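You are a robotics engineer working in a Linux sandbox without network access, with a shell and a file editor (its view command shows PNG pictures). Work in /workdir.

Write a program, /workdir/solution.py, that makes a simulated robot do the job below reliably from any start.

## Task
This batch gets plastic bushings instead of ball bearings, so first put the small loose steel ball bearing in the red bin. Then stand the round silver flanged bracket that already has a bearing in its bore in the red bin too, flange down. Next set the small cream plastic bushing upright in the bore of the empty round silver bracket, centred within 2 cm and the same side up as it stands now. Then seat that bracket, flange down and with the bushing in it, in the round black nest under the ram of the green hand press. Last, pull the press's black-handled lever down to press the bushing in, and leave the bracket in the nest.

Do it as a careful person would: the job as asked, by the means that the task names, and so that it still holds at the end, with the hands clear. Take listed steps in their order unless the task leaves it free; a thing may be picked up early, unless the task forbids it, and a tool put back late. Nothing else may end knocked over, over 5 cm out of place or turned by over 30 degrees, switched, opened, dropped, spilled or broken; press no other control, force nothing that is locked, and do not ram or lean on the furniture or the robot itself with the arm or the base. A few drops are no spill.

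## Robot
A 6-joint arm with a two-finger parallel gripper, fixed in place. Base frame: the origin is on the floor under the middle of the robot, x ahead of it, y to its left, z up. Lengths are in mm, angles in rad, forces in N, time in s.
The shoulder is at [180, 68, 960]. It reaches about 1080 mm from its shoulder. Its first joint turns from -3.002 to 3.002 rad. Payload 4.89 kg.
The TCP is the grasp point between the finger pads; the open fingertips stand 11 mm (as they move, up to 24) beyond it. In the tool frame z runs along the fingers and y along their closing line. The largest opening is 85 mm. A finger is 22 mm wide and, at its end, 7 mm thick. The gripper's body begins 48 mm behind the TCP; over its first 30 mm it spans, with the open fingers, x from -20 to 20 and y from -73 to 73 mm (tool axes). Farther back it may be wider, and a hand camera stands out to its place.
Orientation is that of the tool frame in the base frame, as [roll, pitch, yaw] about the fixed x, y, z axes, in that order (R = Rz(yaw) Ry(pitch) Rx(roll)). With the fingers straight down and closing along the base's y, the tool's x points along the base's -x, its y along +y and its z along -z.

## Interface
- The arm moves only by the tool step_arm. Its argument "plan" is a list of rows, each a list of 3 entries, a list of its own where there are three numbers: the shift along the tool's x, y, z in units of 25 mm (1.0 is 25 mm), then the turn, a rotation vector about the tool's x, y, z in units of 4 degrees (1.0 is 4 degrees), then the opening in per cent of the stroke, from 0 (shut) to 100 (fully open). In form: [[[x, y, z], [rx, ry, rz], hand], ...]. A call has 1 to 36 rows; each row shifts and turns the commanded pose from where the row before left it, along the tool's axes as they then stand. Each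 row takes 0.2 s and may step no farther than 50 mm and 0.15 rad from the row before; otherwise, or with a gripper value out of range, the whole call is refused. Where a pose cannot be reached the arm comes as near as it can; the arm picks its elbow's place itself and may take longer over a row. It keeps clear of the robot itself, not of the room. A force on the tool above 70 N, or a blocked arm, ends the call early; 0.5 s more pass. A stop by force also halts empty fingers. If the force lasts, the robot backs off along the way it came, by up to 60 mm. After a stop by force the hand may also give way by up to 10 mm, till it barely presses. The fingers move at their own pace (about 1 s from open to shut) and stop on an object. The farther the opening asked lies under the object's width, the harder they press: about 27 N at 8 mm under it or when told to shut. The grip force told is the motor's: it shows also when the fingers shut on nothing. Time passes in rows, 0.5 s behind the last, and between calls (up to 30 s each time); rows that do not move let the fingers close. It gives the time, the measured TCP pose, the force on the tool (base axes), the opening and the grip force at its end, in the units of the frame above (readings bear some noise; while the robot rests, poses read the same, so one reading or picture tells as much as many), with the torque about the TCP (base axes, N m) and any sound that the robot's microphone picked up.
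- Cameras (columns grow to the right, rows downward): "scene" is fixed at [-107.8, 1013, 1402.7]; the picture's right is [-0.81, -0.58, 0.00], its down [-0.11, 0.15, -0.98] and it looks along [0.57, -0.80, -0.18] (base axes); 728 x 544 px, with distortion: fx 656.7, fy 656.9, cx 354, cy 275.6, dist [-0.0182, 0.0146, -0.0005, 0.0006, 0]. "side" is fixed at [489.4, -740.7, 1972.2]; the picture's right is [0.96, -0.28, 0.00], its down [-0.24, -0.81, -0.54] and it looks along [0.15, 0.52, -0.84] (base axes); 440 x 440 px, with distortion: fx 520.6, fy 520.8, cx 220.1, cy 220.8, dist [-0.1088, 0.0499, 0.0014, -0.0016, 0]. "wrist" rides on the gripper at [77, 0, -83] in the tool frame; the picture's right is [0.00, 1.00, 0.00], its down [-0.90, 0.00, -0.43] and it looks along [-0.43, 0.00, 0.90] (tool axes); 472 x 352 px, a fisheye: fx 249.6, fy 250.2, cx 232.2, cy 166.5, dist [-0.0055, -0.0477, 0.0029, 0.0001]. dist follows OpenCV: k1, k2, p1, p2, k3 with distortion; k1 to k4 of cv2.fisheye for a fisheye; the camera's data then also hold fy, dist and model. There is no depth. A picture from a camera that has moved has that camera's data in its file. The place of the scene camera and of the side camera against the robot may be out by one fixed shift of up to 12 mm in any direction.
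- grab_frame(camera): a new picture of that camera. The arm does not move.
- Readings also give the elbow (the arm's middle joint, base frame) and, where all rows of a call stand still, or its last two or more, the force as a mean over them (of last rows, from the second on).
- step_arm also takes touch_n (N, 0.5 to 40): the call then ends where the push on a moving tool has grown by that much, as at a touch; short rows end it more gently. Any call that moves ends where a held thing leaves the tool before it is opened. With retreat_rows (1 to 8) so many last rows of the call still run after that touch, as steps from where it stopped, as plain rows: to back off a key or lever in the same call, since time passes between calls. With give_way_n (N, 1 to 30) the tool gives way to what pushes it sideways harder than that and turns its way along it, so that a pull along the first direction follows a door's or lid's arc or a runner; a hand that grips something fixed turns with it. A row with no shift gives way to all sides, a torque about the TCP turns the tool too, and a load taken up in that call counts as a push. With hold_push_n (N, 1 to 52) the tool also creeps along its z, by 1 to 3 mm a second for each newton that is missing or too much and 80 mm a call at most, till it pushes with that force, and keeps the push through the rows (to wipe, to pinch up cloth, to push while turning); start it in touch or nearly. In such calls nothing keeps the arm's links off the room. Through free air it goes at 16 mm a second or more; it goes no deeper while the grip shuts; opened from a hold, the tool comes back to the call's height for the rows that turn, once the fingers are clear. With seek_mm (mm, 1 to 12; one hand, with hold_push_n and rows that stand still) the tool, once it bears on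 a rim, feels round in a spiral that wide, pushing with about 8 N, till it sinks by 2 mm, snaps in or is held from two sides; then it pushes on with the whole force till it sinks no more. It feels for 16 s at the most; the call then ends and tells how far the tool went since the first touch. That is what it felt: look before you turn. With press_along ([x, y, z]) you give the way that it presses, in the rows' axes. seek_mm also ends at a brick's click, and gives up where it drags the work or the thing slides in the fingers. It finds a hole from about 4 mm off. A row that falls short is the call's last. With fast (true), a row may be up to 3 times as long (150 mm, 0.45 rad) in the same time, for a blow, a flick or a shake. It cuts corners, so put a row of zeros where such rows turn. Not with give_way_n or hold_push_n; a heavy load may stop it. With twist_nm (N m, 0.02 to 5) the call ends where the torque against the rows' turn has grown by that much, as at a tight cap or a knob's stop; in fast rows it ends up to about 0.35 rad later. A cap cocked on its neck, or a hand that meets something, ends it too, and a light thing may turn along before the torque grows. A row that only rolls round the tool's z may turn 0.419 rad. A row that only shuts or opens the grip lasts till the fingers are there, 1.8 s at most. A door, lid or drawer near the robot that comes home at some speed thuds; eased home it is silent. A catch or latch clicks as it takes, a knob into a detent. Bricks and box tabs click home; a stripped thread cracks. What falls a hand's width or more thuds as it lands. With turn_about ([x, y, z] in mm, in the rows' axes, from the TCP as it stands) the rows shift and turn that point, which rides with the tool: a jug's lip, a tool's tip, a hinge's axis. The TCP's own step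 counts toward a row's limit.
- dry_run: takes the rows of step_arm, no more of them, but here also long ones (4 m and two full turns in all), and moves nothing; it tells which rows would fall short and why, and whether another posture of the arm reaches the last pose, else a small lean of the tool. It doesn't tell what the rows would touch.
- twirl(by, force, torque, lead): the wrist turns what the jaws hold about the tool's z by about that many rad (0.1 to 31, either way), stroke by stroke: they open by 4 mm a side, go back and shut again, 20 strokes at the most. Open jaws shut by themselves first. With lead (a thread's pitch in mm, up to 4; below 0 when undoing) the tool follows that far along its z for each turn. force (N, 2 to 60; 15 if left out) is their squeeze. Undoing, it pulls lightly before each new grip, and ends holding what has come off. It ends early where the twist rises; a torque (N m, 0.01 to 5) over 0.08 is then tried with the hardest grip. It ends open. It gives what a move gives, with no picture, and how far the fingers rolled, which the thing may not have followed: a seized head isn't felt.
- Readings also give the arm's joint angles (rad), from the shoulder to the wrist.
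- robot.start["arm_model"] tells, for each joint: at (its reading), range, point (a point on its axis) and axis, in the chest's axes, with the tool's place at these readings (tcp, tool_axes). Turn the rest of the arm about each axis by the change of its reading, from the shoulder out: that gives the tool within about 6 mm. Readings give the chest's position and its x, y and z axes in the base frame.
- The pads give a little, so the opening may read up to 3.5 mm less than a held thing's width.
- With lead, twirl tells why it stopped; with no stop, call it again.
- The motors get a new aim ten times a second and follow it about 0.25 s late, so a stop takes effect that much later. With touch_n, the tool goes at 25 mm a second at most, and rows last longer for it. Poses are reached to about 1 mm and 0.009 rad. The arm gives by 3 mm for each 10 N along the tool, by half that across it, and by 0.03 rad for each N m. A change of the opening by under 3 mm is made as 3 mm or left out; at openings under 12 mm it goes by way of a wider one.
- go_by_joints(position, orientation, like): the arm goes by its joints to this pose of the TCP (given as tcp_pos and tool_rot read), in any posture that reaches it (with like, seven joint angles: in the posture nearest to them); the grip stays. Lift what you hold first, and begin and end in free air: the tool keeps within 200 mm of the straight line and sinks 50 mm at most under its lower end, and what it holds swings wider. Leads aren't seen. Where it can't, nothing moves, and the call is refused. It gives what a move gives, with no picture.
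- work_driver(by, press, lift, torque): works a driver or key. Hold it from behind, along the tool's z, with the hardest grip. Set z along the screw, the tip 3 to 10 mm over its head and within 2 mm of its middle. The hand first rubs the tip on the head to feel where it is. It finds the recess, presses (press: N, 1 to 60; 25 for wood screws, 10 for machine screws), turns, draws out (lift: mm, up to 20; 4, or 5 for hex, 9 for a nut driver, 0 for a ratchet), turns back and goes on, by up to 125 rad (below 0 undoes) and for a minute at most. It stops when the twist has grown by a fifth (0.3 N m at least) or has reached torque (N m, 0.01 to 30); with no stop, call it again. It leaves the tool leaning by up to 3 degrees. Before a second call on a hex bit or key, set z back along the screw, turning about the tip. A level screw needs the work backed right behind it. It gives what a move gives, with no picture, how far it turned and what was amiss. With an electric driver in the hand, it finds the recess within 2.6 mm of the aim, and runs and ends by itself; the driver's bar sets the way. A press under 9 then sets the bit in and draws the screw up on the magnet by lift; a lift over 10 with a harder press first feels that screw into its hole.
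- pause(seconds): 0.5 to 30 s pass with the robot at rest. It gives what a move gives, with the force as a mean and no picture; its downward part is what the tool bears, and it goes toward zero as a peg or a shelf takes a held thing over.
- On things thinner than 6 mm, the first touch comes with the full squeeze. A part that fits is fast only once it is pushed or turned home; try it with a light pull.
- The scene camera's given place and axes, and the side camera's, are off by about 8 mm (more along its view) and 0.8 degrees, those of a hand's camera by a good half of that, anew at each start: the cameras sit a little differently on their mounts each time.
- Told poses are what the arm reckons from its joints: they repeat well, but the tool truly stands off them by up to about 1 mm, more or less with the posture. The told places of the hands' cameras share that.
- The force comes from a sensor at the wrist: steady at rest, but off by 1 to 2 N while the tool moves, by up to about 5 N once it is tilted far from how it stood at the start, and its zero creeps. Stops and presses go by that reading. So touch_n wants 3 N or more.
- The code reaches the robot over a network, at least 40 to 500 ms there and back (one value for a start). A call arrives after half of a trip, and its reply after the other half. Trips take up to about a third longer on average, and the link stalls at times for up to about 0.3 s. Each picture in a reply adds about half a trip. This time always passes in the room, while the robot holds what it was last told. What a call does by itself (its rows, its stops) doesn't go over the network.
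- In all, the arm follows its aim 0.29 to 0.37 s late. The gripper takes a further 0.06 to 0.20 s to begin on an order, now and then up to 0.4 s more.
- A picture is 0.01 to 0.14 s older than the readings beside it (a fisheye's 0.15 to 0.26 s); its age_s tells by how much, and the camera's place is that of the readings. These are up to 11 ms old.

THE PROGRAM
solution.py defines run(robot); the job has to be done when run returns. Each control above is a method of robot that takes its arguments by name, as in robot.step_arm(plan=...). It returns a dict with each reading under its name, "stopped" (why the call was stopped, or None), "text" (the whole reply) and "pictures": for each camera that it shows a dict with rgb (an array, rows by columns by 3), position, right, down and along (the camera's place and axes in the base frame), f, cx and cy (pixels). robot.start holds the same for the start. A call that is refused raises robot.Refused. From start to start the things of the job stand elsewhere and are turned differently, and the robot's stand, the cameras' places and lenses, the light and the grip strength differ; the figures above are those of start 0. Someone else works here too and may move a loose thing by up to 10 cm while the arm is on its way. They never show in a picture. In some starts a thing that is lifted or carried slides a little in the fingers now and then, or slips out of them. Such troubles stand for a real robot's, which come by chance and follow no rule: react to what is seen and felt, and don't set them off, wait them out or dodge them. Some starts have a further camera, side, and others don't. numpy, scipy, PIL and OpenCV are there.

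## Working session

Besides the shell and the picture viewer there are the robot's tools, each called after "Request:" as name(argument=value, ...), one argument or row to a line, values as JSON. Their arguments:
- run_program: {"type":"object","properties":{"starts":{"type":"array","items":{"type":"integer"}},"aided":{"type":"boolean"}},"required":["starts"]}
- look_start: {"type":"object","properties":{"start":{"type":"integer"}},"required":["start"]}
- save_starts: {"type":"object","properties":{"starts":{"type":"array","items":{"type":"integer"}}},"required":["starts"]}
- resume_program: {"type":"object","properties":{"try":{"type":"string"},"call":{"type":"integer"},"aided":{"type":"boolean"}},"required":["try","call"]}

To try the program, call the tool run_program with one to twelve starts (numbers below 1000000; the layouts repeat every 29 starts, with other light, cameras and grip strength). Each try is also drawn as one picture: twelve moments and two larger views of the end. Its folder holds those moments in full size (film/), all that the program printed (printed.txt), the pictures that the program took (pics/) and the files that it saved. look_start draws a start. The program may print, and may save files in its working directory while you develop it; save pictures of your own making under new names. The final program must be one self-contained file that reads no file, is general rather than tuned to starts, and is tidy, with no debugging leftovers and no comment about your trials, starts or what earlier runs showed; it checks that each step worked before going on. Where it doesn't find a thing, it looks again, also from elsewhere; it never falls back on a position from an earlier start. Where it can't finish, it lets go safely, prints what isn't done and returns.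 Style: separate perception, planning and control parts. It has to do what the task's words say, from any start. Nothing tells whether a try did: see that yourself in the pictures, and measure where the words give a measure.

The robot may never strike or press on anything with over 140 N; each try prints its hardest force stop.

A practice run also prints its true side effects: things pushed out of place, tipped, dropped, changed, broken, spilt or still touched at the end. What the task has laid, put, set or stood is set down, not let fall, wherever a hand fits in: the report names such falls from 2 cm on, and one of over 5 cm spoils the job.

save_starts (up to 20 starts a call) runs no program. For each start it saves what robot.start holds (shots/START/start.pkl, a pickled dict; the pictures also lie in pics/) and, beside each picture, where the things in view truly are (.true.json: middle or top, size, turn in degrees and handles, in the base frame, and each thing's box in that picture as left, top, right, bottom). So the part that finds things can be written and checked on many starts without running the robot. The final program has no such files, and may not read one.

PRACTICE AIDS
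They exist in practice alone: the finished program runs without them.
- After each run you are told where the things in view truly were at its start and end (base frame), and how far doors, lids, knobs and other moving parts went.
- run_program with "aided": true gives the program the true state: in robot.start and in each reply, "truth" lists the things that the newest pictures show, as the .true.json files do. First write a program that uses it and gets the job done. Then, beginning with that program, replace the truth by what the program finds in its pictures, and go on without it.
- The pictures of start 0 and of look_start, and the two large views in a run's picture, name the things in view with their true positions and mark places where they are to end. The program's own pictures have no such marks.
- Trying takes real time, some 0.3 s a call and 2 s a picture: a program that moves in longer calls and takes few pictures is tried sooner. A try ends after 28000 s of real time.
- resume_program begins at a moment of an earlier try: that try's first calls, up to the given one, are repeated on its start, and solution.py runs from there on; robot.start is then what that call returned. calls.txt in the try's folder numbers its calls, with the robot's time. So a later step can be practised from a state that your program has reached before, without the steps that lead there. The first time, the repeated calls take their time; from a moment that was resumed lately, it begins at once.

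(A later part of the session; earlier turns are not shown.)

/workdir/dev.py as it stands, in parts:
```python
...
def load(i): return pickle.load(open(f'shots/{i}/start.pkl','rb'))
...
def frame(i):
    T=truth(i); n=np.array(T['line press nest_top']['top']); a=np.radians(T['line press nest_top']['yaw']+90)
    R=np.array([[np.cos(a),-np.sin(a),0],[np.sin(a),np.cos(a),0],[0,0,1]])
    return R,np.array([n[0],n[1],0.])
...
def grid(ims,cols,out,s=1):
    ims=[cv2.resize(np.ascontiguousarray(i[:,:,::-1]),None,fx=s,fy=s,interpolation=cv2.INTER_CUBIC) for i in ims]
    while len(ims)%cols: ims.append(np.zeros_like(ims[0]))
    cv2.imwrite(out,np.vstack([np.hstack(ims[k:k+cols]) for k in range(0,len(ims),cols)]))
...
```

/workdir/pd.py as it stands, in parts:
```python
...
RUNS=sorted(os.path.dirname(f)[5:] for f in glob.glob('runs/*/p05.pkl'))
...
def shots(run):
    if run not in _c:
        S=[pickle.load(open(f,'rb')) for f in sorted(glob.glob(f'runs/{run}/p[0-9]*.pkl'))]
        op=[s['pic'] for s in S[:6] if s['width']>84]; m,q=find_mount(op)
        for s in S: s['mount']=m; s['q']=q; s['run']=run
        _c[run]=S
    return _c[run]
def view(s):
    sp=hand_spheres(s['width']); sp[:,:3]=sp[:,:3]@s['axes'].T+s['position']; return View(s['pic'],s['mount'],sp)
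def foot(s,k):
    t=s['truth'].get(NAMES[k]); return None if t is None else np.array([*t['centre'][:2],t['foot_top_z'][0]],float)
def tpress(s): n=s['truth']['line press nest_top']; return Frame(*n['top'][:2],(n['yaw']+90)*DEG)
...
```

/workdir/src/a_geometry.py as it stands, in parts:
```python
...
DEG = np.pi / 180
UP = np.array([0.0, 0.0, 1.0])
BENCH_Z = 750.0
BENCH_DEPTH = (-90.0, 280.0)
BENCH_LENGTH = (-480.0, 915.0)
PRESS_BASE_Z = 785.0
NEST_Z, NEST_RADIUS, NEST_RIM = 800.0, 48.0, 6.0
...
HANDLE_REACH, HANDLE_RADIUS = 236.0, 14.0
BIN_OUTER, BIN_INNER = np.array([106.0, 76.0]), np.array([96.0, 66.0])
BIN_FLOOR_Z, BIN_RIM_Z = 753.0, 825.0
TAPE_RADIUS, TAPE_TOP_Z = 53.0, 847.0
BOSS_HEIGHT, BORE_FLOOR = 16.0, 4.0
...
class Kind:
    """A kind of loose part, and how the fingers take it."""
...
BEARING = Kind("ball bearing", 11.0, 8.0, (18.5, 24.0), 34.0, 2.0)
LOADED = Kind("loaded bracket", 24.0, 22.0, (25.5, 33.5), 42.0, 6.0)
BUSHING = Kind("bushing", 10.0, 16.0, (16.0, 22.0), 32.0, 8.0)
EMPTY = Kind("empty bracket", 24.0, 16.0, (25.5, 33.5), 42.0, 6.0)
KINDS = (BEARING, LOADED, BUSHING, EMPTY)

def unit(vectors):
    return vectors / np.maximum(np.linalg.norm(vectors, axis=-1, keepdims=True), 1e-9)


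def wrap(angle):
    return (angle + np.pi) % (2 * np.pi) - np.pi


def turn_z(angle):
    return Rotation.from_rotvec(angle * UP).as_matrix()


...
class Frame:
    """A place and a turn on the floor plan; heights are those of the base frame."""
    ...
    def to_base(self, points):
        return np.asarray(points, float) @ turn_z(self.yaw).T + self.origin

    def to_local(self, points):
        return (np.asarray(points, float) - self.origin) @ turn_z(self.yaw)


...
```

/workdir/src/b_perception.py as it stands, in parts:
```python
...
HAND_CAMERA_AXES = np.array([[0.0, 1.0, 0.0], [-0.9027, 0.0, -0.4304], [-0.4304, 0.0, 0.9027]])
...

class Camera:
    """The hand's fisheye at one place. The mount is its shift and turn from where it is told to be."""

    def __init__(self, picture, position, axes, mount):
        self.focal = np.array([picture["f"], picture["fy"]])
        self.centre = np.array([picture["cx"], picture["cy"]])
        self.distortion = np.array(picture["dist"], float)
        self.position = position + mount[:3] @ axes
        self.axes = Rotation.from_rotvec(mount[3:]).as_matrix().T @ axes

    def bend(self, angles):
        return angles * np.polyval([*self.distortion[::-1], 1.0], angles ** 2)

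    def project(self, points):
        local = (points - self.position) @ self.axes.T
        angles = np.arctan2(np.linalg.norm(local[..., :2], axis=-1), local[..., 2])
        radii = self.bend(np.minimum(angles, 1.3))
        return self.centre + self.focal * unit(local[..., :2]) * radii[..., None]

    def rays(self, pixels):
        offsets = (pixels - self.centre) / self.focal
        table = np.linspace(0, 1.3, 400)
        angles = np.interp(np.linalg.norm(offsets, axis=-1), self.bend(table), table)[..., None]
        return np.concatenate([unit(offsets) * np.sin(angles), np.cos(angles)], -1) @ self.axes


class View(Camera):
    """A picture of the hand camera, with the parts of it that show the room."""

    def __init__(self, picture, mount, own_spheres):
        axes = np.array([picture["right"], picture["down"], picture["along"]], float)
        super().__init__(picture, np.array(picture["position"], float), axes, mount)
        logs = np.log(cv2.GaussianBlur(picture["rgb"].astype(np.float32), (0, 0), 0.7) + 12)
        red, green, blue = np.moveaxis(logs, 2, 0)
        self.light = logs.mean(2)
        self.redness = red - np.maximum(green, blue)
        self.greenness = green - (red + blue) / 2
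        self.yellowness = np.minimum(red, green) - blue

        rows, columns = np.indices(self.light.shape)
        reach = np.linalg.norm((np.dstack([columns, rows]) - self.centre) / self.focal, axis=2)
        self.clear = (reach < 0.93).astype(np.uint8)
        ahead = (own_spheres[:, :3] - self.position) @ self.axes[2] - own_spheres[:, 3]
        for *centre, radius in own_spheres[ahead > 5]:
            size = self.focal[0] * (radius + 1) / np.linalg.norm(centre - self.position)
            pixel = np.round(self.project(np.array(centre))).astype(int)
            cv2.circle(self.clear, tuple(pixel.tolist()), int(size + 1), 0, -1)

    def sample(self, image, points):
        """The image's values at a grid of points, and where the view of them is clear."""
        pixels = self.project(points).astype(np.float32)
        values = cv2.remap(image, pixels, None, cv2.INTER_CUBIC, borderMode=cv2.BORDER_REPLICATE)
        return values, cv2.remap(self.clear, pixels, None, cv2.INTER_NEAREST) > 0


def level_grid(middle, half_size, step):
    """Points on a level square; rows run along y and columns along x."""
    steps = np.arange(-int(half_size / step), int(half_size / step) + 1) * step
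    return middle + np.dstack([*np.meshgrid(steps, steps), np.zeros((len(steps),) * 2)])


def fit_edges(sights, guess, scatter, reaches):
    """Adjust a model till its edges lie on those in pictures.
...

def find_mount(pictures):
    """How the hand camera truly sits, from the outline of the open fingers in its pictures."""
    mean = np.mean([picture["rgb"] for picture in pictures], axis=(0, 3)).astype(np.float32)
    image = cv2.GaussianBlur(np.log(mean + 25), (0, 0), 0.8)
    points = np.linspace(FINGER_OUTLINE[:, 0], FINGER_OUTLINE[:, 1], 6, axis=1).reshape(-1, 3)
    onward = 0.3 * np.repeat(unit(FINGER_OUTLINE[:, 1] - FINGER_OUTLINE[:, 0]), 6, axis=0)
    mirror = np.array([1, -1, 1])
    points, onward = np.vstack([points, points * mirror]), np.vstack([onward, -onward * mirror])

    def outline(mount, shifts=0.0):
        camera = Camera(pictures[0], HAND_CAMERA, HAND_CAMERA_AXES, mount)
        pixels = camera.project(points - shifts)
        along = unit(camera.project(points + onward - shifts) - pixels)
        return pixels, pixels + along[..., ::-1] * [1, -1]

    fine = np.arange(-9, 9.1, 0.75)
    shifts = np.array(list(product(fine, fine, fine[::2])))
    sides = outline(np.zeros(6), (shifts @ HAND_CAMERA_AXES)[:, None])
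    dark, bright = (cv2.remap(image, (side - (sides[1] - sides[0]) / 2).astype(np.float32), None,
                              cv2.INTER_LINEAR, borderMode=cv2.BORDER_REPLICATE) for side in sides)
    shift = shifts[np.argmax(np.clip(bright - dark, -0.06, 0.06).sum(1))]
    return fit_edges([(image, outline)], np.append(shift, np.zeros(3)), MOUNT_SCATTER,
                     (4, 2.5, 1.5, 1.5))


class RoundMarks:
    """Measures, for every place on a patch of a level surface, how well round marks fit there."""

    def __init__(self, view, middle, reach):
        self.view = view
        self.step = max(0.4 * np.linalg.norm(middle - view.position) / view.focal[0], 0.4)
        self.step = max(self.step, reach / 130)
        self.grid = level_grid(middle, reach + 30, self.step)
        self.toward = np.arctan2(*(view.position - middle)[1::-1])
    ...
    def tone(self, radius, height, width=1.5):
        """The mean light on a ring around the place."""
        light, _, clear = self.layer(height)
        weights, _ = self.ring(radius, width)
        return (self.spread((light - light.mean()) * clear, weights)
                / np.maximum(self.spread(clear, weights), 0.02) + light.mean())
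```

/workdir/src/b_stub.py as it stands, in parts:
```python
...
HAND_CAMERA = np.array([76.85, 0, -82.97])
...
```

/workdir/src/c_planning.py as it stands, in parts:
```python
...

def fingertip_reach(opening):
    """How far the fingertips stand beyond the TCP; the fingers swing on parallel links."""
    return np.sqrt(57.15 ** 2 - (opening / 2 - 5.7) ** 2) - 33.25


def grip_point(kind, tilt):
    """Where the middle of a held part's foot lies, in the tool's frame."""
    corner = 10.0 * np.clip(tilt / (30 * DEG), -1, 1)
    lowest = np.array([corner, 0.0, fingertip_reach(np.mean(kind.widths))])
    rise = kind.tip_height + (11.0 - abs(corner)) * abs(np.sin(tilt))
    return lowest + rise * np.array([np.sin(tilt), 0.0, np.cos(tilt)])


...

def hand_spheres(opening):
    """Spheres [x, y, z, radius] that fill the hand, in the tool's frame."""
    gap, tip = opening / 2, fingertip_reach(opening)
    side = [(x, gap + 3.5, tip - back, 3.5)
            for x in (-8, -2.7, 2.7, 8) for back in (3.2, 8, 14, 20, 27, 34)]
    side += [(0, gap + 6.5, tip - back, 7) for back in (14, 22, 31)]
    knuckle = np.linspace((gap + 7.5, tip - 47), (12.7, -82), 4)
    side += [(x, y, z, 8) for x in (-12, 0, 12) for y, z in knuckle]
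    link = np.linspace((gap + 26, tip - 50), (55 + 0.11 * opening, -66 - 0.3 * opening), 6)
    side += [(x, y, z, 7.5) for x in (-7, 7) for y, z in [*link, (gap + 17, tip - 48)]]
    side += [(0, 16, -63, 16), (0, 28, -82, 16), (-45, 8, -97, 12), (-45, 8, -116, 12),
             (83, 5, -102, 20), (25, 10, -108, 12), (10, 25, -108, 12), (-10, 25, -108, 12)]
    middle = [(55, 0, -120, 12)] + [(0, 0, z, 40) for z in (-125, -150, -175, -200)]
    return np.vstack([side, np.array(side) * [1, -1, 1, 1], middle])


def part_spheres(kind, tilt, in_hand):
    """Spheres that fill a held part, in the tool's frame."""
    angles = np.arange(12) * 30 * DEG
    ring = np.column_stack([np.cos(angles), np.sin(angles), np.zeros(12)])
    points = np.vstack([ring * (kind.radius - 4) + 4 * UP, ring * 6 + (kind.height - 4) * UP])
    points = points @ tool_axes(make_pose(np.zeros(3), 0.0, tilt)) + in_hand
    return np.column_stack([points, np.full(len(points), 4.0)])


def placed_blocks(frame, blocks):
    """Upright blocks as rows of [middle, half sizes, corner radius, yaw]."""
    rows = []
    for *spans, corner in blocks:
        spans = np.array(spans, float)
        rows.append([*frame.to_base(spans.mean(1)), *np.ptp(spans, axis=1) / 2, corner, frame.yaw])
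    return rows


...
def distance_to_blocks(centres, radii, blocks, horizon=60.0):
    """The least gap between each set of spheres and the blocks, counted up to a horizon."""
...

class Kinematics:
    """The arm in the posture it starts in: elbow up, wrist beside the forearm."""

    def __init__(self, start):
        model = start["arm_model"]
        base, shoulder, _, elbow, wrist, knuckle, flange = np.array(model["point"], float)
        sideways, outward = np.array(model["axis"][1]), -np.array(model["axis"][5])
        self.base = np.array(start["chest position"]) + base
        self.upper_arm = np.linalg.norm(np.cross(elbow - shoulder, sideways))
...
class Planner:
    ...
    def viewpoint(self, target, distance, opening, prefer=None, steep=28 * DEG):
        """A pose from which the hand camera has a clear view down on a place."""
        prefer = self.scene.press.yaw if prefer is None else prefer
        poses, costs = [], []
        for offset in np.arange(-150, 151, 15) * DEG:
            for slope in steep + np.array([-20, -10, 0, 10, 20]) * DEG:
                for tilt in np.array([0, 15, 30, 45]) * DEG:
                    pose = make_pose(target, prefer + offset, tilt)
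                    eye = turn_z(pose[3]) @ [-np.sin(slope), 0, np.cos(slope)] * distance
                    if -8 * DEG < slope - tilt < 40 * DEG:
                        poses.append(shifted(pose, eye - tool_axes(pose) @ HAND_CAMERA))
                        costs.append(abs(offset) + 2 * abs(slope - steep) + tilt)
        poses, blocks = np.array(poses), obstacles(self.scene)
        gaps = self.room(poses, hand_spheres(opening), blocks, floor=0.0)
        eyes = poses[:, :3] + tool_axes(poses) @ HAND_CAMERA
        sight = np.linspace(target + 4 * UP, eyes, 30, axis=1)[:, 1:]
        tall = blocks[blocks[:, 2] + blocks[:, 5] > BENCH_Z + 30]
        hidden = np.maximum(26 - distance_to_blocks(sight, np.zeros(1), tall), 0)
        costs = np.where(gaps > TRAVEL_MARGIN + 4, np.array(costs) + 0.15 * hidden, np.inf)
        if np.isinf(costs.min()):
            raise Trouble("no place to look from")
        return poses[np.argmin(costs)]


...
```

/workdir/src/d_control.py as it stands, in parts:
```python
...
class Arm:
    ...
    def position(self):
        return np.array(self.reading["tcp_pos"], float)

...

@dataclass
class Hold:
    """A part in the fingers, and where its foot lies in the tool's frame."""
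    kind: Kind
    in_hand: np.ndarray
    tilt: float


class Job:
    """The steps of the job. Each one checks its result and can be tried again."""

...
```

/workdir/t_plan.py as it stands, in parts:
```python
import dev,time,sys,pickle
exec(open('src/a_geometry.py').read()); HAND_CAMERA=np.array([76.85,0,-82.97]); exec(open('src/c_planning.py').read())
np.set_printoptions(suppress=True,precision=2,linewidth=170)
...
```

```bash
cd /workdir; cat > t_feat.py <<'E'
from pd import *
def feats(M):
    E,T=M.edge,M.tone
    fl=(2*E(24,4)+E(23.7,0,1))/3; bore=(2*E(11,16)+E(14.3,16))/3
    r22=(E(3.6,22)+E(6.2,22)+E(8.6,22)+E(10.7,22,-1))/4
    bear=(E(3.3,8)+E(6.2,8)+E(8.6,8)+E(10.8,8)+E(10.5,0,1))/5
    bush=(E(10,0,1)+E(10.6,4,1)+E(10.5,2)+E(7,16,-1))/4
    return dict(fl=fl,bore=bore,r22=r22,in22=(E(3.6,22)+E(6.2,22))/2,bear=bear,bush=bush,bright=T(0,14,3)-T(17,6),hole=T(0,8,1.3)-T(16,4),hole22=T(0,22,1.5)-T(19,4),star=T(0,20,2)-T(12.5,16,.8),star2=T(0,20,2)-T(19,4))
rows={}
for r in RUNS:
    for s in shots(r):
        t=s['tag']; k=[k for k in KINDS if t.endswith(k.label) and t[:5] in('close','hover')] or ([EMPTY] if t in('bore','fitted') else [])
        if not k: continue
        k=k[0]; P=foot(s,k)
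        if np.linalg.norm(P[:2]-s['position'][:2])>90: continue
        b=foot(s,BUSHING); name=k.label if k is not EMPTY or np.linalg.norm(b-P)>8 else 'FITTED'+t[:5]
        if t=='bore': name='bore'
        M=RoundMarks(view(s),P,4); F=feats(M)
        sc={BEARING:F['bear'],BUSHING:F['bush'],EMPTY:.6*F['fl']+.4*F['bore'],LOADED:.6*F['fl']+.4*F['r22']}[k]
        sc=np.where(np.linalg.norm(M.grid-P,axis=2)<4,sc,-1); i=np.unravel_index(sc.argmax(),sc.shape); e=M.grid[i]-P
        rows.setdefault(name,[]).append([*(turn_z(-M.toward)@e)[:2]]+[f[i] for f in F.values()])
print(' '*18,'  '.join(x.rjust(5)[:5] for x in ['near','side',*F]))
for n,v in rows.items():
    for lab,f in(('min',np.min),('med',np.median),('max',np.max)): print(n[:12].ljust(12),lab,len(v),'  '.join('%5.2f'%x for x in f(v,0)))
E
python t_feat.py
```

```text
                    near   side     fl   bore    r22   in22   bear   bush  brigh   hole  hole2   star  star2
empty bracke min 8 -1.35  -0.59   0.61   0.43   0.13   0.02   0.28   0.28  -0.66  -0.54  -0.76  -0.65  -0.74
empty bracke med 8 -0.40   0.34   0.65   0.57   0.22   0.13   0.30   0.35  -0.51  -0.43  -0.54  -0.49  -0.53
empty bracke max 8  2.83   1.03   0.70   0.64   0.30   0.22   0.37   0.37  -0.30  -0.15  -0.39  -0.33  -0.37
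bushing      min 26 -0.80  -0.50  -0.04   0.02   0.06   0.01   0.17   0.51   0.67   0.66   0.69   0.56   0.69
bushing      med 26  0.00   0.02   0.02   0.14   0.13   0.16   0.28   0.59   0.79   0.81   0.80   0.76   0.80
bushing      max 26  3.62   1.20   0.12   0.33   0.20   0.27   0.38   0.75   0.93   0.97   0.93   0.89   0.93
loaded brack min 25 -1.38  -0.64   0.40   0.35   0.45   0.40  -0.00   0.08  -1.33  -1.12  -1.89  -1.47  -1.74
loaded brack med 25 -0.49   0.17   0.60   0.46   0.62   0.61   0.27   0.30  -1.04  -0.73  -1.49  -1.13  -1.30
loaded brack max 25  3.22   1.22   0.71   0.60   0.75   0.83   0.40   0.54  -0.06  -0.02  -0.96  -0.68  -0.65
ball bearing min 22 -1.29  -0.26  -0.02   0.04  -0.12  -0.19   0.13   0.18  -1.21  -1.72  -1.04  -0.89  -1.13
ball bearing med 22 -0.50   0.39   0.02   0.23   0.06   0.07   0.64   0.48  -0.66  -1.18  -0.54  -0.45  -0.65
ball bearing max 22  3.11   1.20   0.16   0.34   0.25   0.27   0.71   0.73   0.07  -0.04   0.12   0.10   0.06
bore         min 7 -0.88   0.00   0.54   0.34   0.04  -0.05   0.14   0.07  -0.50  -0.46  -0.73  -0.67  -0.64
bore         med 7 -0.44   0.32   0.54   0.46   0.05   0.01   0.19   0.14  -0.31  -0.17  -0.45  -0.35  -0.42
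bore         max 7  3.43   1.18   0.58   0.57   0.19   0.12   0.26   0.18  -0.14   0.05  -0.31  -0.27  -0.26
FITTEDfitte  min 7 -0.88  -0.10   0.54   0.42   0.18   0.14   0.07   0.06   0.22  -0.07   0.40   0.40   0.39
FITTEDfitte  med 7 -0.44   0.22   0.57   0.46   0.23   0.19   0.12   0.15   0.38   0.23   0.50   0.60   0.49
FITTEDfitte  max 7  2.68   1.15   0.64   0.51   0.25   0.22   0.18   0.20   0.58   0.52   0.64   0.84   0.64
FITTEDclose  min 7 -0.95  -0.29   0.63   0.49   0.24   0.15   0.17   0.21   0.26   0.39   0.36   0.44   0.35
FITTEDclose  med 7 -0.36   0.40   0.67   0.59   0.25   0.19   0.21   0.25   0.36   0.50   0.43   0.52   0.43
FITTEDclose  max 7  2.81   1.08   0.69   0.62   0.30   0.23   0.25   0.34   0.47   0.62   0.57   0.70   0.56
FITTEDhover  min 7 -2.13   0.00   0.26   0.27  -0.12  -0.18  -0.08  -0.03  -0.22  -0.06  -0.17   0.12   0.35
FITTEDhover  med 7 -0.84   0.31   0.27   0.31  -0.00  -0.07  -0.03   0.05   0.19   0.04   0.36   0.49   0.57
FITTEDhover  max 7  3.44   1.16   0.34   0.39   0.06   0.08   0.00   0.08   0.35   0.31   0.51   0.51   0.72
```

```bash
cd /workdir; cat > t_cal.py <<'E'
from pd import *
from t_feat2 import err
for r in RUNS:
    S=shots(r); e={}
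    for s in S:
        x=err(s)
        if x is not None: e.setdefault(s['tag'][:5],[]).append(x)
    print(r,np.r_[S[0]['mount'][:3],S[0]['mount'][3:]/DEG],round(S[0]['q'],2),{k:np.median(v,0) for k,v in e.items()})
E
cat > t_feat2.py <<'E'
from pd import *
def err(s):
    t=s['tag']; k=[k for k in KINDS if t.endswith(k.label) and t[:5] in('close','hover')]
    if not k or t=='hover empty bracket': return
    k=k[0]; P=foot(s,k)
    if np.linalg.norm(P[:2]-s['position'][:2])>90: return
    M=RoundMarks(view(s),P,5); E=M.edge
    fl=lambda:(2*E(24,4)+E(23.7,0,1))/3
    sc={BEARING:lambda:E(3.3,8)+E(6.2,8)+E(8.6,8)+E(10.8,8)+E(10.5,0,1),BUSHING:lambda:E(10,0,1)+E(10.6,4,1)+E(10.5,2)+E(7,16,-1),EMPTY:lambda:.6*fl()+.4*E(11,16),LOADED:lambda:.6*fl()+.1*(E(3.6,22)+E(6.2,22)+E(8.6,22)+E(10.7,22,-1))}[k]()
    sc=np.where(np.linalg.norm(M.grid-P,axis=2)<5,sc,-1); i=np.unravel_index(sc.argmax(),sc.shape)
    return (turn_z(-M.toward)@(M.grid[i]-P))[:2]
E
python t_cal.py
```

```text
008_start0 [ 1.15  1.79 -0.54  0.45 -0.22 -0.06] 0.95 {'close': array([-0.02,  0.8 ]), 'hover': array([-0.13,  0.71])}
009_start1 [ 5.59 -0.01 -0.08 -0.33  0.06 -0.21] 0.91 {'close': array([-0.49,  1.1 ]), 'hover': array([-1.02,  1.02])}
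010_start15 [ 0.95  1.6  -6.99  0.16 -0.34 -0.11] 0.99 {'close': array([-0.41, -0.29]), 'hover': array([0., 0.])}
010_start16 [-0.63 -0.52  4.64 -0.1   0.31  0.09] 0.96 {'close': array([-0.79,  0.11]), 'hover': array([-0.49,  0.22])}
010_start19 [ 0.52 -0.17 -6.06  0.11  0.87 -0.08] 0.96 {'close': array([-0.8 ,  0.39]), 'hover': array([-0.56,  0.1 ])}
010_start23 [ 3.53  2.42 -1.85  0.17  0.08  0.15] 0.98 {'close': array([ 0.15, -0.13]), 'hover': array([ 0.39, -0.08])}
010_start25 [-4.95 -1.84  6.99 -0.25  0.65 -0.01] 0.93 {'close': array([-0.73,  0.23]), 'hover': array([0.04, 0.16])}
010_start5 [-1.94  6.07 -5.9  -0.11 -0.19 -0.53] 0.98 {'close': array([2.81, 0.28]), 'hover': array([ 3.05, -0.02])}
```

```bash
cd /workdir; cat > t_ov.py <<'E'
from pd import *
ims=[]
for r in sys.argv[1:]:
    S=shots(r); op=[s for s in S[:6] if s['width']>84]; im=dev.gam(np.mean([s['pic']['rgb'] for s in op],0),.55); Z=2.5
    s=op[0]; p=s['pic']; print((np.array(p['position'])-s['position'])@s['axes'],(np.array([p['right'],p['down'],p['along']])@s['axes']).ravel(),p['f'],p['cx'],p['cy'],p['dist'],s['width'])
    im=cv2.resize(im,None,fx=Z,fy=Z,interpolation=cv2.INTER_CUBIC); c=Camera(p,HAND_CAMERA,HAND_CAMERA_AXES,s['mount'])
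    P=np.linspace(FINGER_OUTLINE[:,0],FINGER_OUTLINE[:,1],6,axis=1).reshape(-1,3); P=np.r_[P,P*[1,-1,1]]
    for u in c.project(P): cv2.circle(im,tuple(((u+.5)*Z-.5).round().astype(int).tolist()),1,(255,0,0),-1)
    ims.append(im[430:])
dev.grid(ims,1,'v/a.png')
E
python t_ov.py 010_start5 010_start15
```

```text
[ 80.04  -0.3  -81.66] [-0.    1.   -0.   -0.9  -0.   -0.43 -0.43  0.    0.9 ] 249.6 232.2 166.5 [-0.01 -0.05  0.    0.  ] 85.2
[ 77.15  -0.07 -83.1 ] [ 0.    1.   -0.   -0.9   0.   -0.43 -0.43  0.    0.9 ] 249.6 232.2 166.5 [-0.01 -0.05  0.    0.  ] 85.3
```

View /workdir/v/a.png

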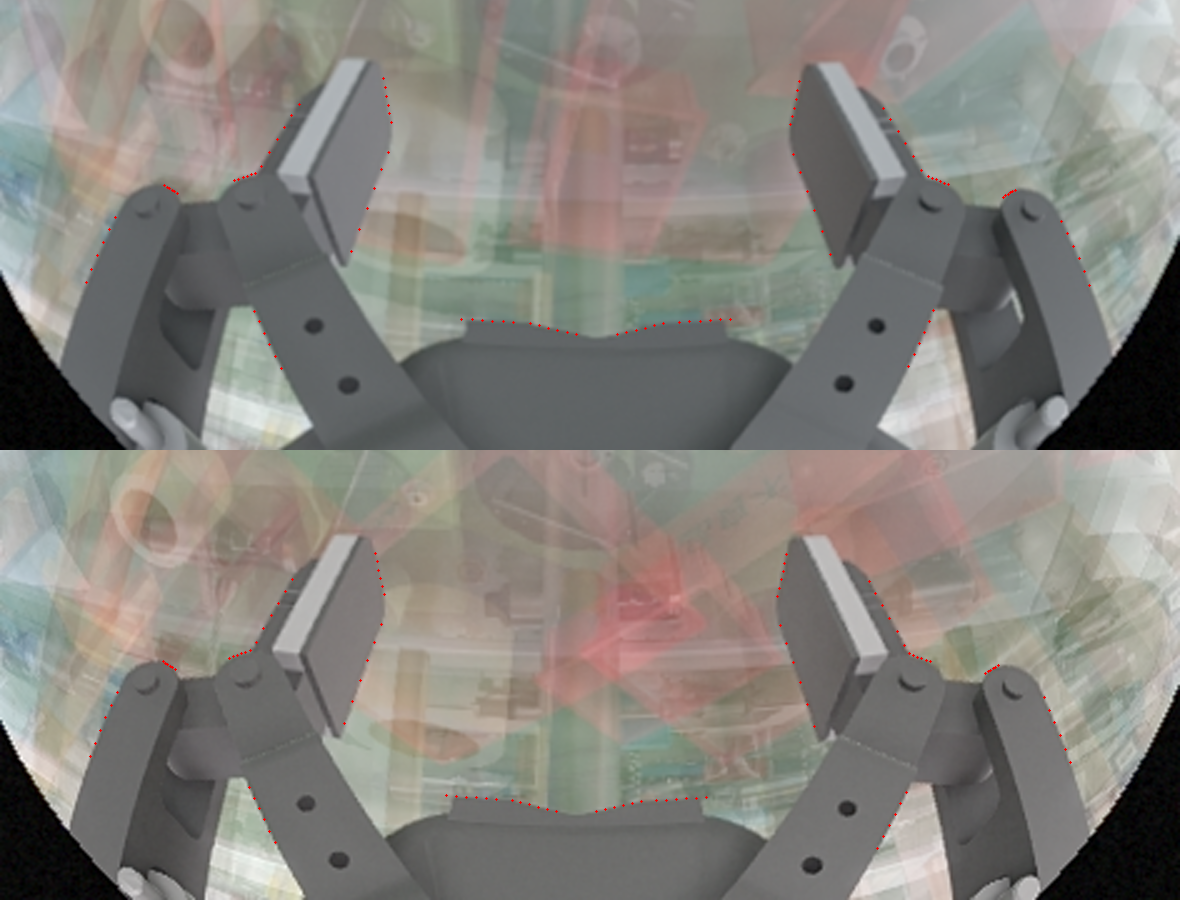

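```bash
cd /workdir; python - <<'E'
from pd import *
for r in RUNS:
    A=np.array([np.r_[(np.array(s['pic']['position'])-s['position'])@s['axes'],Rotation.from_matrix(np.array([s['pic'][k] for k in('right','down','along')])@s['axes']@HAND_CAMERA_AXES.T).as_rotvec()/DEG] for s in shots(r)]); print(r,A.mean(0),A.std(0),[shots(r)[0]['pic'][k] for k in('f','cx','cy')])
A=[]
for i in range(40):
    s=dev.load(i); p=s['pictures']['wrist']; R=Rotation.from_euler('xyz',s['tool_rot']).as_matrix(); A.append((np.array(p['position'])-s['tcp_pos'])@R)
print([(i,a.round(1).tolist()) for i,a in enumerate(A) if np.abs(a-HAND_CAMERA).max()>.6])
E
```

```text
008_start0 [ 76.85  -0.16 -82.94   0.03   0.06   0.01] [0.16 0.13 0.13 0.04 0.04 0.04] [249.6, 232.2, 166.5]
009_start1 [ 76.69   0.21 -82.97   0.07  -0.02  -0.03] [0.16 0.18 0.17 0.04 0.05 0.03] [249.6, 232.2, 166.5]
010_start15 [ 77.02  -0.16 -83.06  -0.04  -0.03   0.02] [0.17 0.2  0.18 0.03 0.04 0.03] [249.6, 232.2, 166.5]
010_start16 [ 76.97  -0.06 -82.98   0.02  -0.01  -0.07] [0.16 0.17 0.18 0.05 0.04 0.04] [249.6, 232.2, 166.5]
010_start19 [ 76.89   0.16 -82.97   0.05  -0.    -0.01] [0.16 0.19 0.12 0.04 0.05 0.03] [249.6, 232.2, 166.5]
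010_start23 [ 76.94  -0.13 -83.03  -0.05  -0.03   0.02] [0.17 0.18 0.18 0.04 0.03 0.03] [249.6, 232.2, 166.5]
010_start25 [ 76.81  -0.04 -82.92   0.05   0.01  -0.04] [0.17 0.21 0.13 0.04 0.05 0.04] [249.6, 232.2, 166.5]
010_start5 [ 80.02  -0.05 -81.59   0.03  -0.02  -0.03] [0.14 0.22 0.17 0.03 0.04 0.03] [249.6, 232.2, 166.5]
[(4, [77.5, -0.2, -83.1]), (5, [80.2, 0.1, -81.7]), (11, [76.2, 0.3, -83.1]), (31, [75.5, -0.0, -79.7]), (37, [76.1, 0.1, -81.5])]
```

```bash
cd /workdir; python - <<'E'
s=open('src/b_perception.py').read()
s=s.replace('''def find_mount(pictures):
    """How the hand camera truly sits, from the outline of the open fingers in its pictures."""
    mean = np.mean([picture["rgb"] for picture in pictures], axis=(0, 3)).astype(np.float32)
''','''def find_mount(shots):
    """How the hand camera truly sits, from the outline of the open fingers in its pictures."""
    mean = np.mean([shot.picture["rgb"] for shot in shots], axis=(0, 3)).astype(np.float32)
    told = np.mean([(shot.picture["position"] - shot.position) @ shot.axes for shot in shots], 0)
''').replace("Camera(pictures[0], HAND_CAMERA, HAND_CAMERA_AXES, mount)","Camera(shots[0].picture, told, HAND_CAMERA_AXES, mount)")
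s=s.replace('''class Camera:''','''@dataclass
class Shot:
    """A picture of the hand camera, with the tool's place and the opening when it was taken."""
    picture: dict
    position: np.ndarray
    axes: np.ndarray
    opening: float


class Camera:''')
s=s.replace('''    def __init__(self, picture, mount, own_spheres):
        axes =''','''    def __init__(self, shot, mount, held_spheres=()):
        picture = shot.picture
        axes =''')
a=s.index("        ahead = (own_spheres"); b=s.index("    def sample(")
s=s[:a]+'''        for *centre, radius in [*hand_spheres(shot.opening), *held_spheres]:
            centre = shot.position + shot.axes @ centre
            if (centre - self.position) @ self.axes[2] > radius + 5:
                size = self.focal[0] * (radius + 1) / np.linalg.norm(centre - self.position)
                pixel = np.round(self.project(centre)).astype(int)
                cv2.circle(self.clear, tuple(pixel.tolist()), int(size + 1), 0, -1)

'''+s[b:]
open('src/b_perception.py','w').write(s)
s=open('pd.py').read()
s=s.replace("op=[s['pic'] for s in S[:6]","op=[shot(s) for s in S[:6]")
a=s.index("def view(s)"); b=s.index("def foot(")
s=s[:a]+'''def shot(s): return Shot(s['pic'],s['position'],s['axes'],s['width'])
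def view(s): return View(shot(s),s['mount'])
def startview(i):
    s=dev.load(i); return View(Shot(s['pictures']['wrist'],np.array(s['tcp_pos']),Rotation.from_euler('xyz',s['tool_rot']).as_matrix(),85.),np.zeros(6))
def startpress(i): R,o=dev.frame(i); return Frame(o[0],o[1],np.arctan2(R[1,0],R[0,0]))
'''+s[b:]
open('pd.py','w').write(s)
E
python t_cal.py | tail -1; python - <<'E'
from pd import *
G=level_grid(np.zeros(3),400,8.)+785*UP; acc={k:[] for k in('greenness','yellowness','light')}
for i in range(40):
    v=startview(i)
    for k in acc: a,c=v.sample(getattr(v,k),startpress(i).to_base(G)); acc[k].append(np.where(c,a,np.nan))
ims=[]
for k,(lo,hi) in zip(acc,((-.1,.7),(-.2,.7),(3.5,5.4))):
    m=np.nanmean(acc[k],0); ims.append(cv2.resize(np.dstack([np.clip(np.nan_to_num(m-lo)/(hi-lo)*255,0,255).astype(np.uint8)]*3),(360,360)))
    at=lambda u,v:np.nanpercentile(np.array(acc[k])[:,50+round(v/8),50+round(u/8)],[5,50,95]).round(2).tolist()
    print(k,'floor',at(-200,0),'rail',at(-120,0),'base',at(-30,64),'nest',at(0,0),'bench',at(0,200))
ims.append(np.zeros_like(ims[0]))
for r in ('008_start0','010_start19'):
    for s in shots(r)[1:3]:
        v=view(s); P=tpress(s).to_base(level_grid(np.zeros(3),108,.6)+800*UP)[:360,:360]; im=v.sample(s['pic']['rgb'],P)[0].copy(); cv2.circle(im,(180,180),80,(255,0,0),1); im[::7,180]=255; im[180,::7]=255; ims.append(dev.gam(im))
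dev.grid(ims,4,'v/a.png')
E
```

```text
010_start5 [-1.85  9.47 -5.81 -0.1  -0.19 -0.52] 0.98 {'close': array([-0.39,  0.41]), 'hover': array([0., 0.])}
greenness floor [0.44, 0.48, 0.52] rail [-0.03, -0.0, 0.11] base [0.21, 0.26, 0.28] nest [-0.03, 0.0, 0.02] bench [0.07, 0.13, 0.15]
yellowness floor [-0.2, -0.11, -0.0] rail [-0.08, -0.01, 0.05] base [0.02, 0.09, 0.19] nest [-0.01, 0.06, 0.12] bench [-0.23, -0.11, 0.02]
light floor [4.0, 4.18, 4.32] rail [4.3, 5.17, 5.41] base [4.67, 4.91, 5.1] nest [4.07, 4.3, 4.55] bench [4.57, 4.75, 4.94]
```

View /workdir/v/a.png

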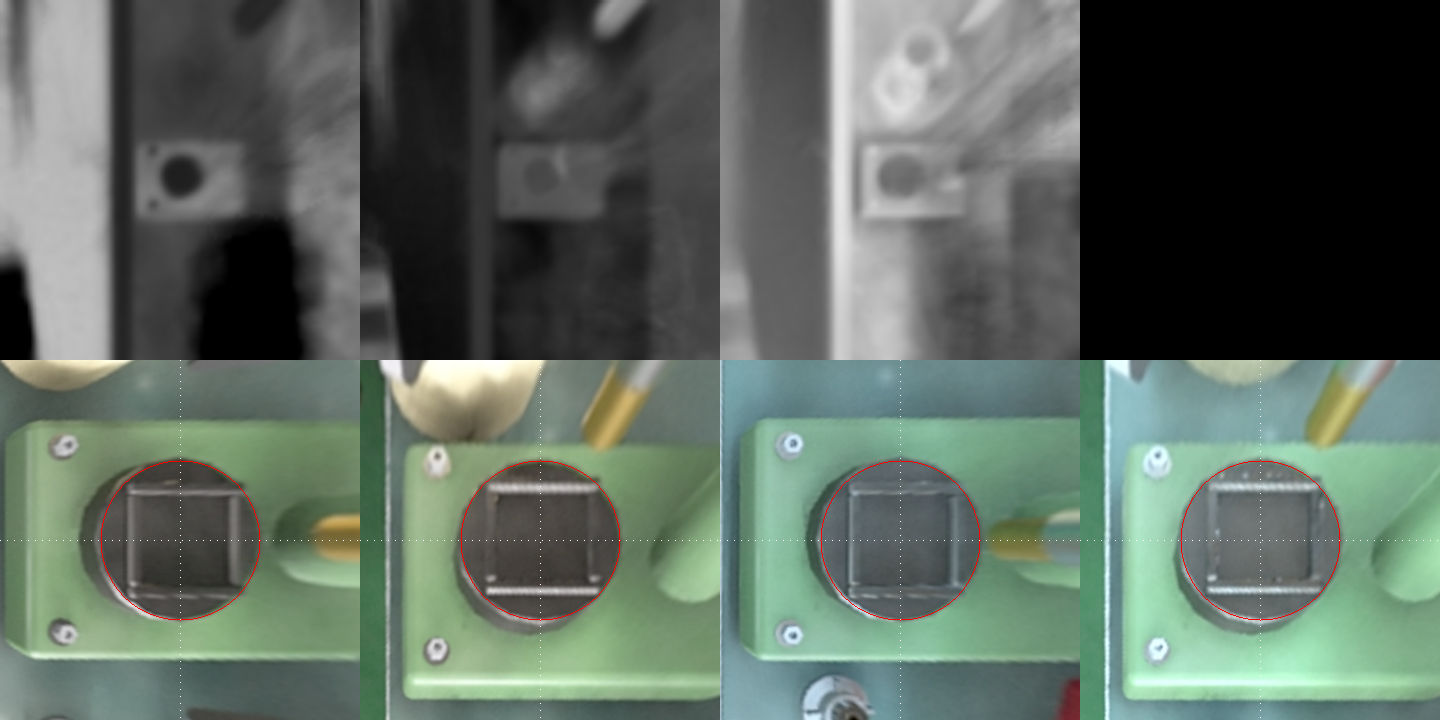

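```bash
cd /workdir; python - <<'E'
# move the shared shapes from planning into the shapes part
c=open('src/c_planning.py').read(); g=open('src/a_geometry.py').read().rstrip('\n')+'\n\n\n'
def cut(a,b):
    global c
    i,j=c.index(a),c.index(b); t=c[i:j]; c=c[:i]+c[j:]; return t
g+=cut('def fingertip_reach','def grip_point')+cut('def hand_spheres','def part_spheres')+cut('def placed_blocks','class Kinematics')
g=g.replace('''KINDS = (BEARING, LOADED, BUSHING, EMPTY)''','''FITTED = Kind("bracket with the bushing", 24.0, 20.0, (25.5, 33.5), 42.0, 5.5)
KINDS = (BEARING, LOADED, BUSHING, EMPTY)''')
c=c.replace("if -8 * DEG < slope - tilt < 40 * DEG:","if 2 * DEG < slope - tilt < 40 * DEG:")
open('src/c_planning.py','w').write(c); open('src/a_geometry.py','w').write(g)
s=open('src/b_perception.py').read()
new='''def likeness(image, clear, pattern, extent):
    """The correlation of an image's clear parts with a pattern, for every place of the pattern."""
    def spread(values, weights):
        return cv2.filter2D(values * clear, -1, weights * extent, borderType=cv2.BORDER_CONSTANT)

    count = spread(1.0, 1.0) + 1e-6
    mean, mean_pattern = spread(image, 1.0) / count, spread(1.0, pattern) / count
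    both = spread(image, pattern) / count - mean * mean_pattern
    scatter = spread(image ** 2, 1.0) / count - mean ** 2
    scatter_pattern = spread(1.0, pattern ** 2) / count - mean_pattern ** 2
    seen = np.minimum(count / (0.5 * extent.sum()), 1)
    return seen * both / np.sqrt((np.abs(scatter) + 0.001) * (np.abs(scatter_pattern) + 0.02))


def find_press(view, middle, reach, step, yaws):
    """The press's green base with the dark nest on it, at the bench's edge over the green floor.

    Returns the press's frame and how well the picture bears it out, up to 1.
    """
    grid = level_grid(middle * [1, 1, 0] + PRESS_BASE_Z * UP, reach + 300, step)
    green, clear = view.sample(view.greenness, grid)
    paint = green + view.sample(view.yellowness, grid)[0]
    green, paint = (np.clip(image, -0.2, 0.6).astype(float) for image in (green, paint))
    within = np.linalg.norm((grid - middle)[..., :2], axis=2) <= reach
    best, best_score = None, -np.inf
    for yaw in yaws:
        u, v, _ = np.moveaxis(level_grid(np.zeros(3), 360, step) @ turn_z(yaw), 2, 0)
        base = (u > -84) & (np.abs(v) < 82) & (np.hypot(u, v) > NEST_RADIUS + 2)
        around_base = (u > -110) & (u < 100) & (np.abs(v) < 125)
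        along_edge = (u > -230) & (u < -60) & (np.abs(v) < 300)
        scores = within * (likeness(paint, clear, 1.0 * base, 1.0 * around_base)
                           + likeness(green, clear, 1.0 * (u < -148), 1.0 * along_edge)) / 2
        if scores.max() > best_score:
            x, y, _ = grid[np.unravel_index(np.argmax(scores), scores.shape)]
            best, best_score = Frame(x, y, yaw), scores.max()
    return best, best_score


def measure_press(views, press):
    """The press's frame, from the outline of the nest and the front edge of the bench."""
    def nest_outline(view):
        angles = np.arange(0, 360, 7.5) * DEG
        outward = np.column_stack([np.cos(angles), np.sin(angles), np.zeros(len(angles))])
        facing = outward @ unit((view.position - press.origin) * [1, 1, 0])
        points = NEST_RADIUS * outward + np.where(facing > 0.2, PRESS_BASE_Z, NEST_Z)[:, None] * UP
        return lambda numbers: [view.project(Frame(*numbers[:3]).origin + points + aside * outward)
                                for aside in (0, 0.3)]

    def bench_edge(view):
        points = np.array([(BENCH_DEPTH[0], v, BENCH_Z) for v in np.linspace(-250, 550, 41)])
        return lambda numbers: [
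            view.project(Frame(*numbers[:3]).to_base(points + [numbers[3] - aside, 0, 0]))
            for aside in (0, 0.3)]

    sights = [(views[0].light, bench_edge(views[0]))]
    sights += [(view.greenness, nest_outline(view)) for view in views]
    numbers, met = fit_edges(sights, np.array([press.x, press.y, press.yaw, 0.0]),
                             np.array([10, 10, 3 * DEG, 3]), (7, 4, 2.5, 1.5))
    return Frame(*numbers[:3]), met


def outline_rays(view, mask):
    """Rays through the outline of a mask's large patches, but for where the view is cut off."""
    mask = cv2.morphologyEx(mask.astype(np.uint8) * view.clear, cv2.MORPH_OPEN, np.ones((3, 3)))
    outlines = cv2.findContours(mask, cv2.RETR_EXTERNAL, cv2.CHAIN_APPROX_NONE)[0]
    outlines = [line[:, 0] for line in outlines if cv2.contourArea(line) > 150]
    if not outlines:
        return np.zeros((0, 3))
    pixels = np.vstack(outlines)
    free = cv2.erode(view.clear, np.ones((7, 7)), borderValue=0)[pixels[:, 1], pixels[:, 0]] > 0
    rays = view.rays(pixels[free].astype(float))
    return rays[rays[:, 2] < -0.15]


def fit_upright(view, rays, heights, half_sizes, corner, guesses):
    """The frame of an upright solid whose outline the rays graze, and the rays' misses.

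    The solid's section is a rounded rectangle, given at a few heights.
    """
    hits = view.position + rays * ((heights[:, None] - view.position[2]) / rays[:, 2])[..., None]

    def misses(numbers):
        beyond = np.abs(Frame(*numbers).to_local(hits)[..., :2]) - half_sizes[:, None] + corner
        return (np.linalg.norm(np.maximum(beyond, 0), axis=2) + np.minimum(beyond.max(2), 0)
                - corner).min(0)

    def fitted(numbers):
        for scale in (12.0, 2.0):
            numbers = least_squares(misses, numbers, x_scale=[1, 1, 0.01], loss="cauchy",
                                    f_scale=scale, max_nfev=15).x
        return numbers

    best = min(map(fitted, guesses), key=lambda numbers: np.log1p(misses(numbers) ** 2 / 6).sum())
    return Frame(*best), hits[-1], misses(best)


def on_bench(view, press, height, margin):
    """Which pixels look down on the bench, at a given height over it."""
    rays = view.rays(np.dstack(np.indices(view.light.shape)[::-1]).astype(float))
    drop = np.minimum(rays[..., 2:], -1e-3)
    local = press.to_local(view.position + rays * (BENCH_Z + height - view.position[2]) / drop)
    return ((local[..., 0] > BENCH_DEPTH[0]) & (local[..., 0] < BENCH_DEPTH[1] + margin)
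            & (local[..., 1] > BENCH_LENGTH[0]) & (local[..., 1] < BENCH_LENGTH[1])), local


def find_bin(view, scene):
    """The bin's frame, if enough of its red outline shows to fix it."""
    if view.position[2] < BIN_RIM_Z + 40:
        return None
    region, local = on_bench(view, scene.press, 40, 130)
    red = region & (view.redness > 0.45) & (view.clear > 0)
    if red.sum() < 600:
        return None
    rays = outline_rays(view, region & (view.redness > 0.45 * np.median(view.redness[red])))
    if len(rays) < 80:
        return None
    rays = rays[::1 + len(rays) // 200]
    middle = scene.press.to_base(np.median(local[red], axis=0))
    guesses = [(*middle[:2], yaw) for yaw in np.arange(0, 180, 30) * DEG]
    guesses += [(scene.bin.x, scene.bin.y, scene.bin.yaw)] if scene.bin else []
    heights = np.array([*np.linspace(BENCH_Z, BIN_RIM_Z - 6, 5), BIN_RIM_Z - 5, BIN_RIM_Z])
    half_sizes = np.array([BIN_BODY] * 5 + [BIN_OUTER] * 2)
    frame, hits, misses = fit_upright(view, rays, heights, half_sizes, 1.0, guesses)
    grazing = np.abs(misses) < 3
    sides = np.bincount(np.argmax(np.abs(frame.to_local(hits[grazing])[:, :2]) - BIN_OUTER, 1),
                        minlength=2)
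    if grazing.mean() < 0.6 or np.mean(misses > 6) > 0.08 or sides.min() < 0.12 * len(rays):
        return None
    return frame


def find_tape(view, press):
    """The stack of cream tape rolls to the right of the press, if it shows."""
    region, local = on_bench(view, press, 60, 0)
    region &= (view.clear > 0) & (local[..., 1] < -95)
    if region.sum() < 500:
        return None
    cream = (region & (view.yellowness > np.median(view.yellowness[region]) + 0.17)
             & (view.light > np.median(view.light[region])) & (np.abs(view.redness) < 0.15))
    rays = outline_rays(view, cream)
    if len(rays) < 50:
        return None
    middle = press.to_base(np.median(local[cream], axis=0))
    frame, _, misses = fit_upright(view, rays, np.linspace(BENCH_Z, TAPE_TOP_Z, 7),
                                   np.full((7, 2), TAPE_RADIUS), TAPE_RADIUS, [(*middle[:2], 0)])
    return frame if np.mean(np.abs(misses) < 6) > 0.4 else None


class RoundMarks:'''
s=s.replace("class RoundMarks:",new)
s+='''

@dataclass
class Sighting:
    kind: Kind
    foot: np.ndarray
    score: float


def find_parts(view, middle, reach, blocks, least=0.3):
    """The parts that stand upright near a place and at its height, the surest first."""
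    marks = RoundMarks(view, middle, reach)
    edge, tone = marks.edge, marks.tone
    flange = (2 * edge(24, 4) + edge(23.7, 0, 1)) / 3
    bore = (2 * edge(11, BOSS_HEIGHT) + edge(14.3, BOSS_HEIGHT)) / 3
    inner_race = (edge(3.6, LOADED.height) + edge(6.2, LOADED.height)) / 2
    outer_race = (edge(8.6, LOADED.height) + edge(10.7, LOADED.height, -1)) / 2
    bracket = 0.6 * flange + 0.4 * np.maximum(bore, (inner_race + outer_race) / 2)
    core = tone(0, 21, 2) - tone(19, 4)

    bearing = (sum(edge(radius, 8) for radius in (3.3, 6.2, 8.6, 10.8)) + edge(10.5, 0, 1)) / 5
    bushing = (edge(10, 0, 1) + edge(10.6, 4, 1) + edge(10.5, 2) + edge(7, 16, -1)) / 4
    bearing *= np.clip((tone(16, 4) - tone(0, 8, 1.3)) / 0.2 + 0.5, 0, 1)
    bushing *= np.clip((tone(0, 14, 3) - tone(17, 6)) / 0.4, 0, 1)

    def bracket_kind(at):
        if core[at] > 0.05:
            return FITTED
        return LOADED if (inner_race[at] - 0.31) / 0.2 - (core[at] + 0.8) / 0.8 > 0 else EMPTY

    found = []
    open_ = np.linalg.norm(marks.grid - middle, axis=2) <= reach
    for scores, kind_at in ((bracket * (flange > 0.7 * least), bracket_kind),
                            (np.maximum(bearing, bushing),
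                             lambda at: BEARING if bearing[at] > bushing[at] else BUSHING)):
        peaks = (scores > least) & (scores == cv2.dilate(scores, np.ones((5, 5)))) & open_
        for at in sorted(zip(*np.nonzero(peaks)), key=lambda at, scores=scores: -scores[at]):
            kind, foot = kind_at(at), marks.peak(scores, at)
            sight = np.linspace(foot + 8 * UP, view.position, 40)[None]
            if (distance_to_blocks(sight, np.zeros(1), blocks)[0] > 2
                    and all(np.linalg.norm(foot - other.foot) > 0.8 * (other.kind.radius + kind.radius)
                            for other in found)):
                found.append(Sighting(kind, foot, float(scores[at])))
    return sorted(found, key=lambda sighting: -sighting.score)
'''
s=s.replace('''                / np.maximum(self.spread(clear, weights), 0.02) + light.mean())
''','''                / np.maximum(self.spread(clear, weights), 0.02) + light.mean())

    def peak(self, scores, at):
        """The place of a peak, finer than the grid."""
        near = tuple(slice(index - 2, index + 3) for index in at)
        weights = np.maximum(scores[near] - 0.9 * scores[at], 0)
        return np.tensordot(weights, self.grid[near], 2) / weights.sum()
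''')
open('src/b_perception.py','w').write(s)
g=open('src/a_geometry.py').read().replace("BIN_OUTER, BIN_INNER = np.array([106.0, 76.0]), np.array([96.0, 66.0])","BIN_OUTER, BIN_BODY, BIN_INNER = np.array([[106.0, 76.0], [100.0, 70.0], [96.0, 66.0]])").replace("BIN_FLOOR_Z, BIN_RIM_Z = 753.0","BIN_FLOOR_Z, BIN_RIM_Z = 754.0")
open('src/a_geometry.py','w').write(g)
E
cat > t_press.py <<'E'
from pd import *
def d(a,b): return np.r_[b.to_local(a.origin)[:2],wrap(a.yaw-b.yaw)/DEG]
R=[]
for i in range(40):
    t=time.time(); f,q=find_press(startview(i),np.array([60.,0,0]),1150,10.,np.arange(0,360,5)*DEG); R.append([*d(f,startpress(i)),q,time.time()-t])
R=np.array(R); print(R.min(0),R.max(0),np.sort(R[:,3])[:5])
for r in RUNS:
    S=shots(r); T=tpress(S[0]); V=[view(s) for s in S[:3]]
    f,q=find_press(V[0],T.origin+[20,20,0],70,4.,T.yaw+(np.arange(-7,8,1)+.4)*DEG); g,m=measure_press(V,f)
    tp=[find_tape(v,T) for v in V]; tt=[s['truth'].get('tape roll') for s in S]; tt=[t for t in tt if t][0]['centre']
    print(r,d(f,T),round(q,2),d(g,T),round(m,2),[None if t is None else (t.origin-tt)[:2].round().tolist() for t in tp])
E
python t_press.py
```

```text
[-30.   -16.26   0.     0.67   2.75] [28.28 10.    5.    0.85  3.16] [0.67 0.68 0.7  0.72 0.73]
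008_start0 [ 8.   0.  -0.6] 0.79 [ 0.28 -0.17  0.28] 0.71 [None, [-11.0, 47.0], None]
009_start1 [ 8.   0.  -0.6] 0.77 [-0.33 -1.56  0.04] 0.8 [None, None, None]
010_start15 [8.49 2.83 0.4 ] 0.8 [ 1.23 -0.07  0.01] 0.74 [None, [-2.0, 1.0], None]
010_start16 [8.  0.  0.4] 0.78 [ 1.13 -0.92  0.18] 0.75 [[0.0, 0.0], [1.0, -0.0], [-11.0, 206.0]]
010_start19 [ 8.   4.  -0.6] 0.79 [ 1.   -1.15  0.15] 0.72 [[1.0, 1.0], None, None]
010_start23 [8.49 2.83 0.4 ] 0.82 [-0.14 -0.59  0.13] 0.75 [[-2.0, 2.0], [-1.0, 1.0], None]
010_start25 [ 8.   4.  -0.6] 0.81 [ 0.21 -0.15  0.18] 0.74 [[1.0, -2.0], None, None]
010_start5 [ 8.   4.  -0.6] 0.78 [ 0.98 -0.94  0.2 ] 0.77 [[8.0, -16.0], [8.0, -11.0], None]
```

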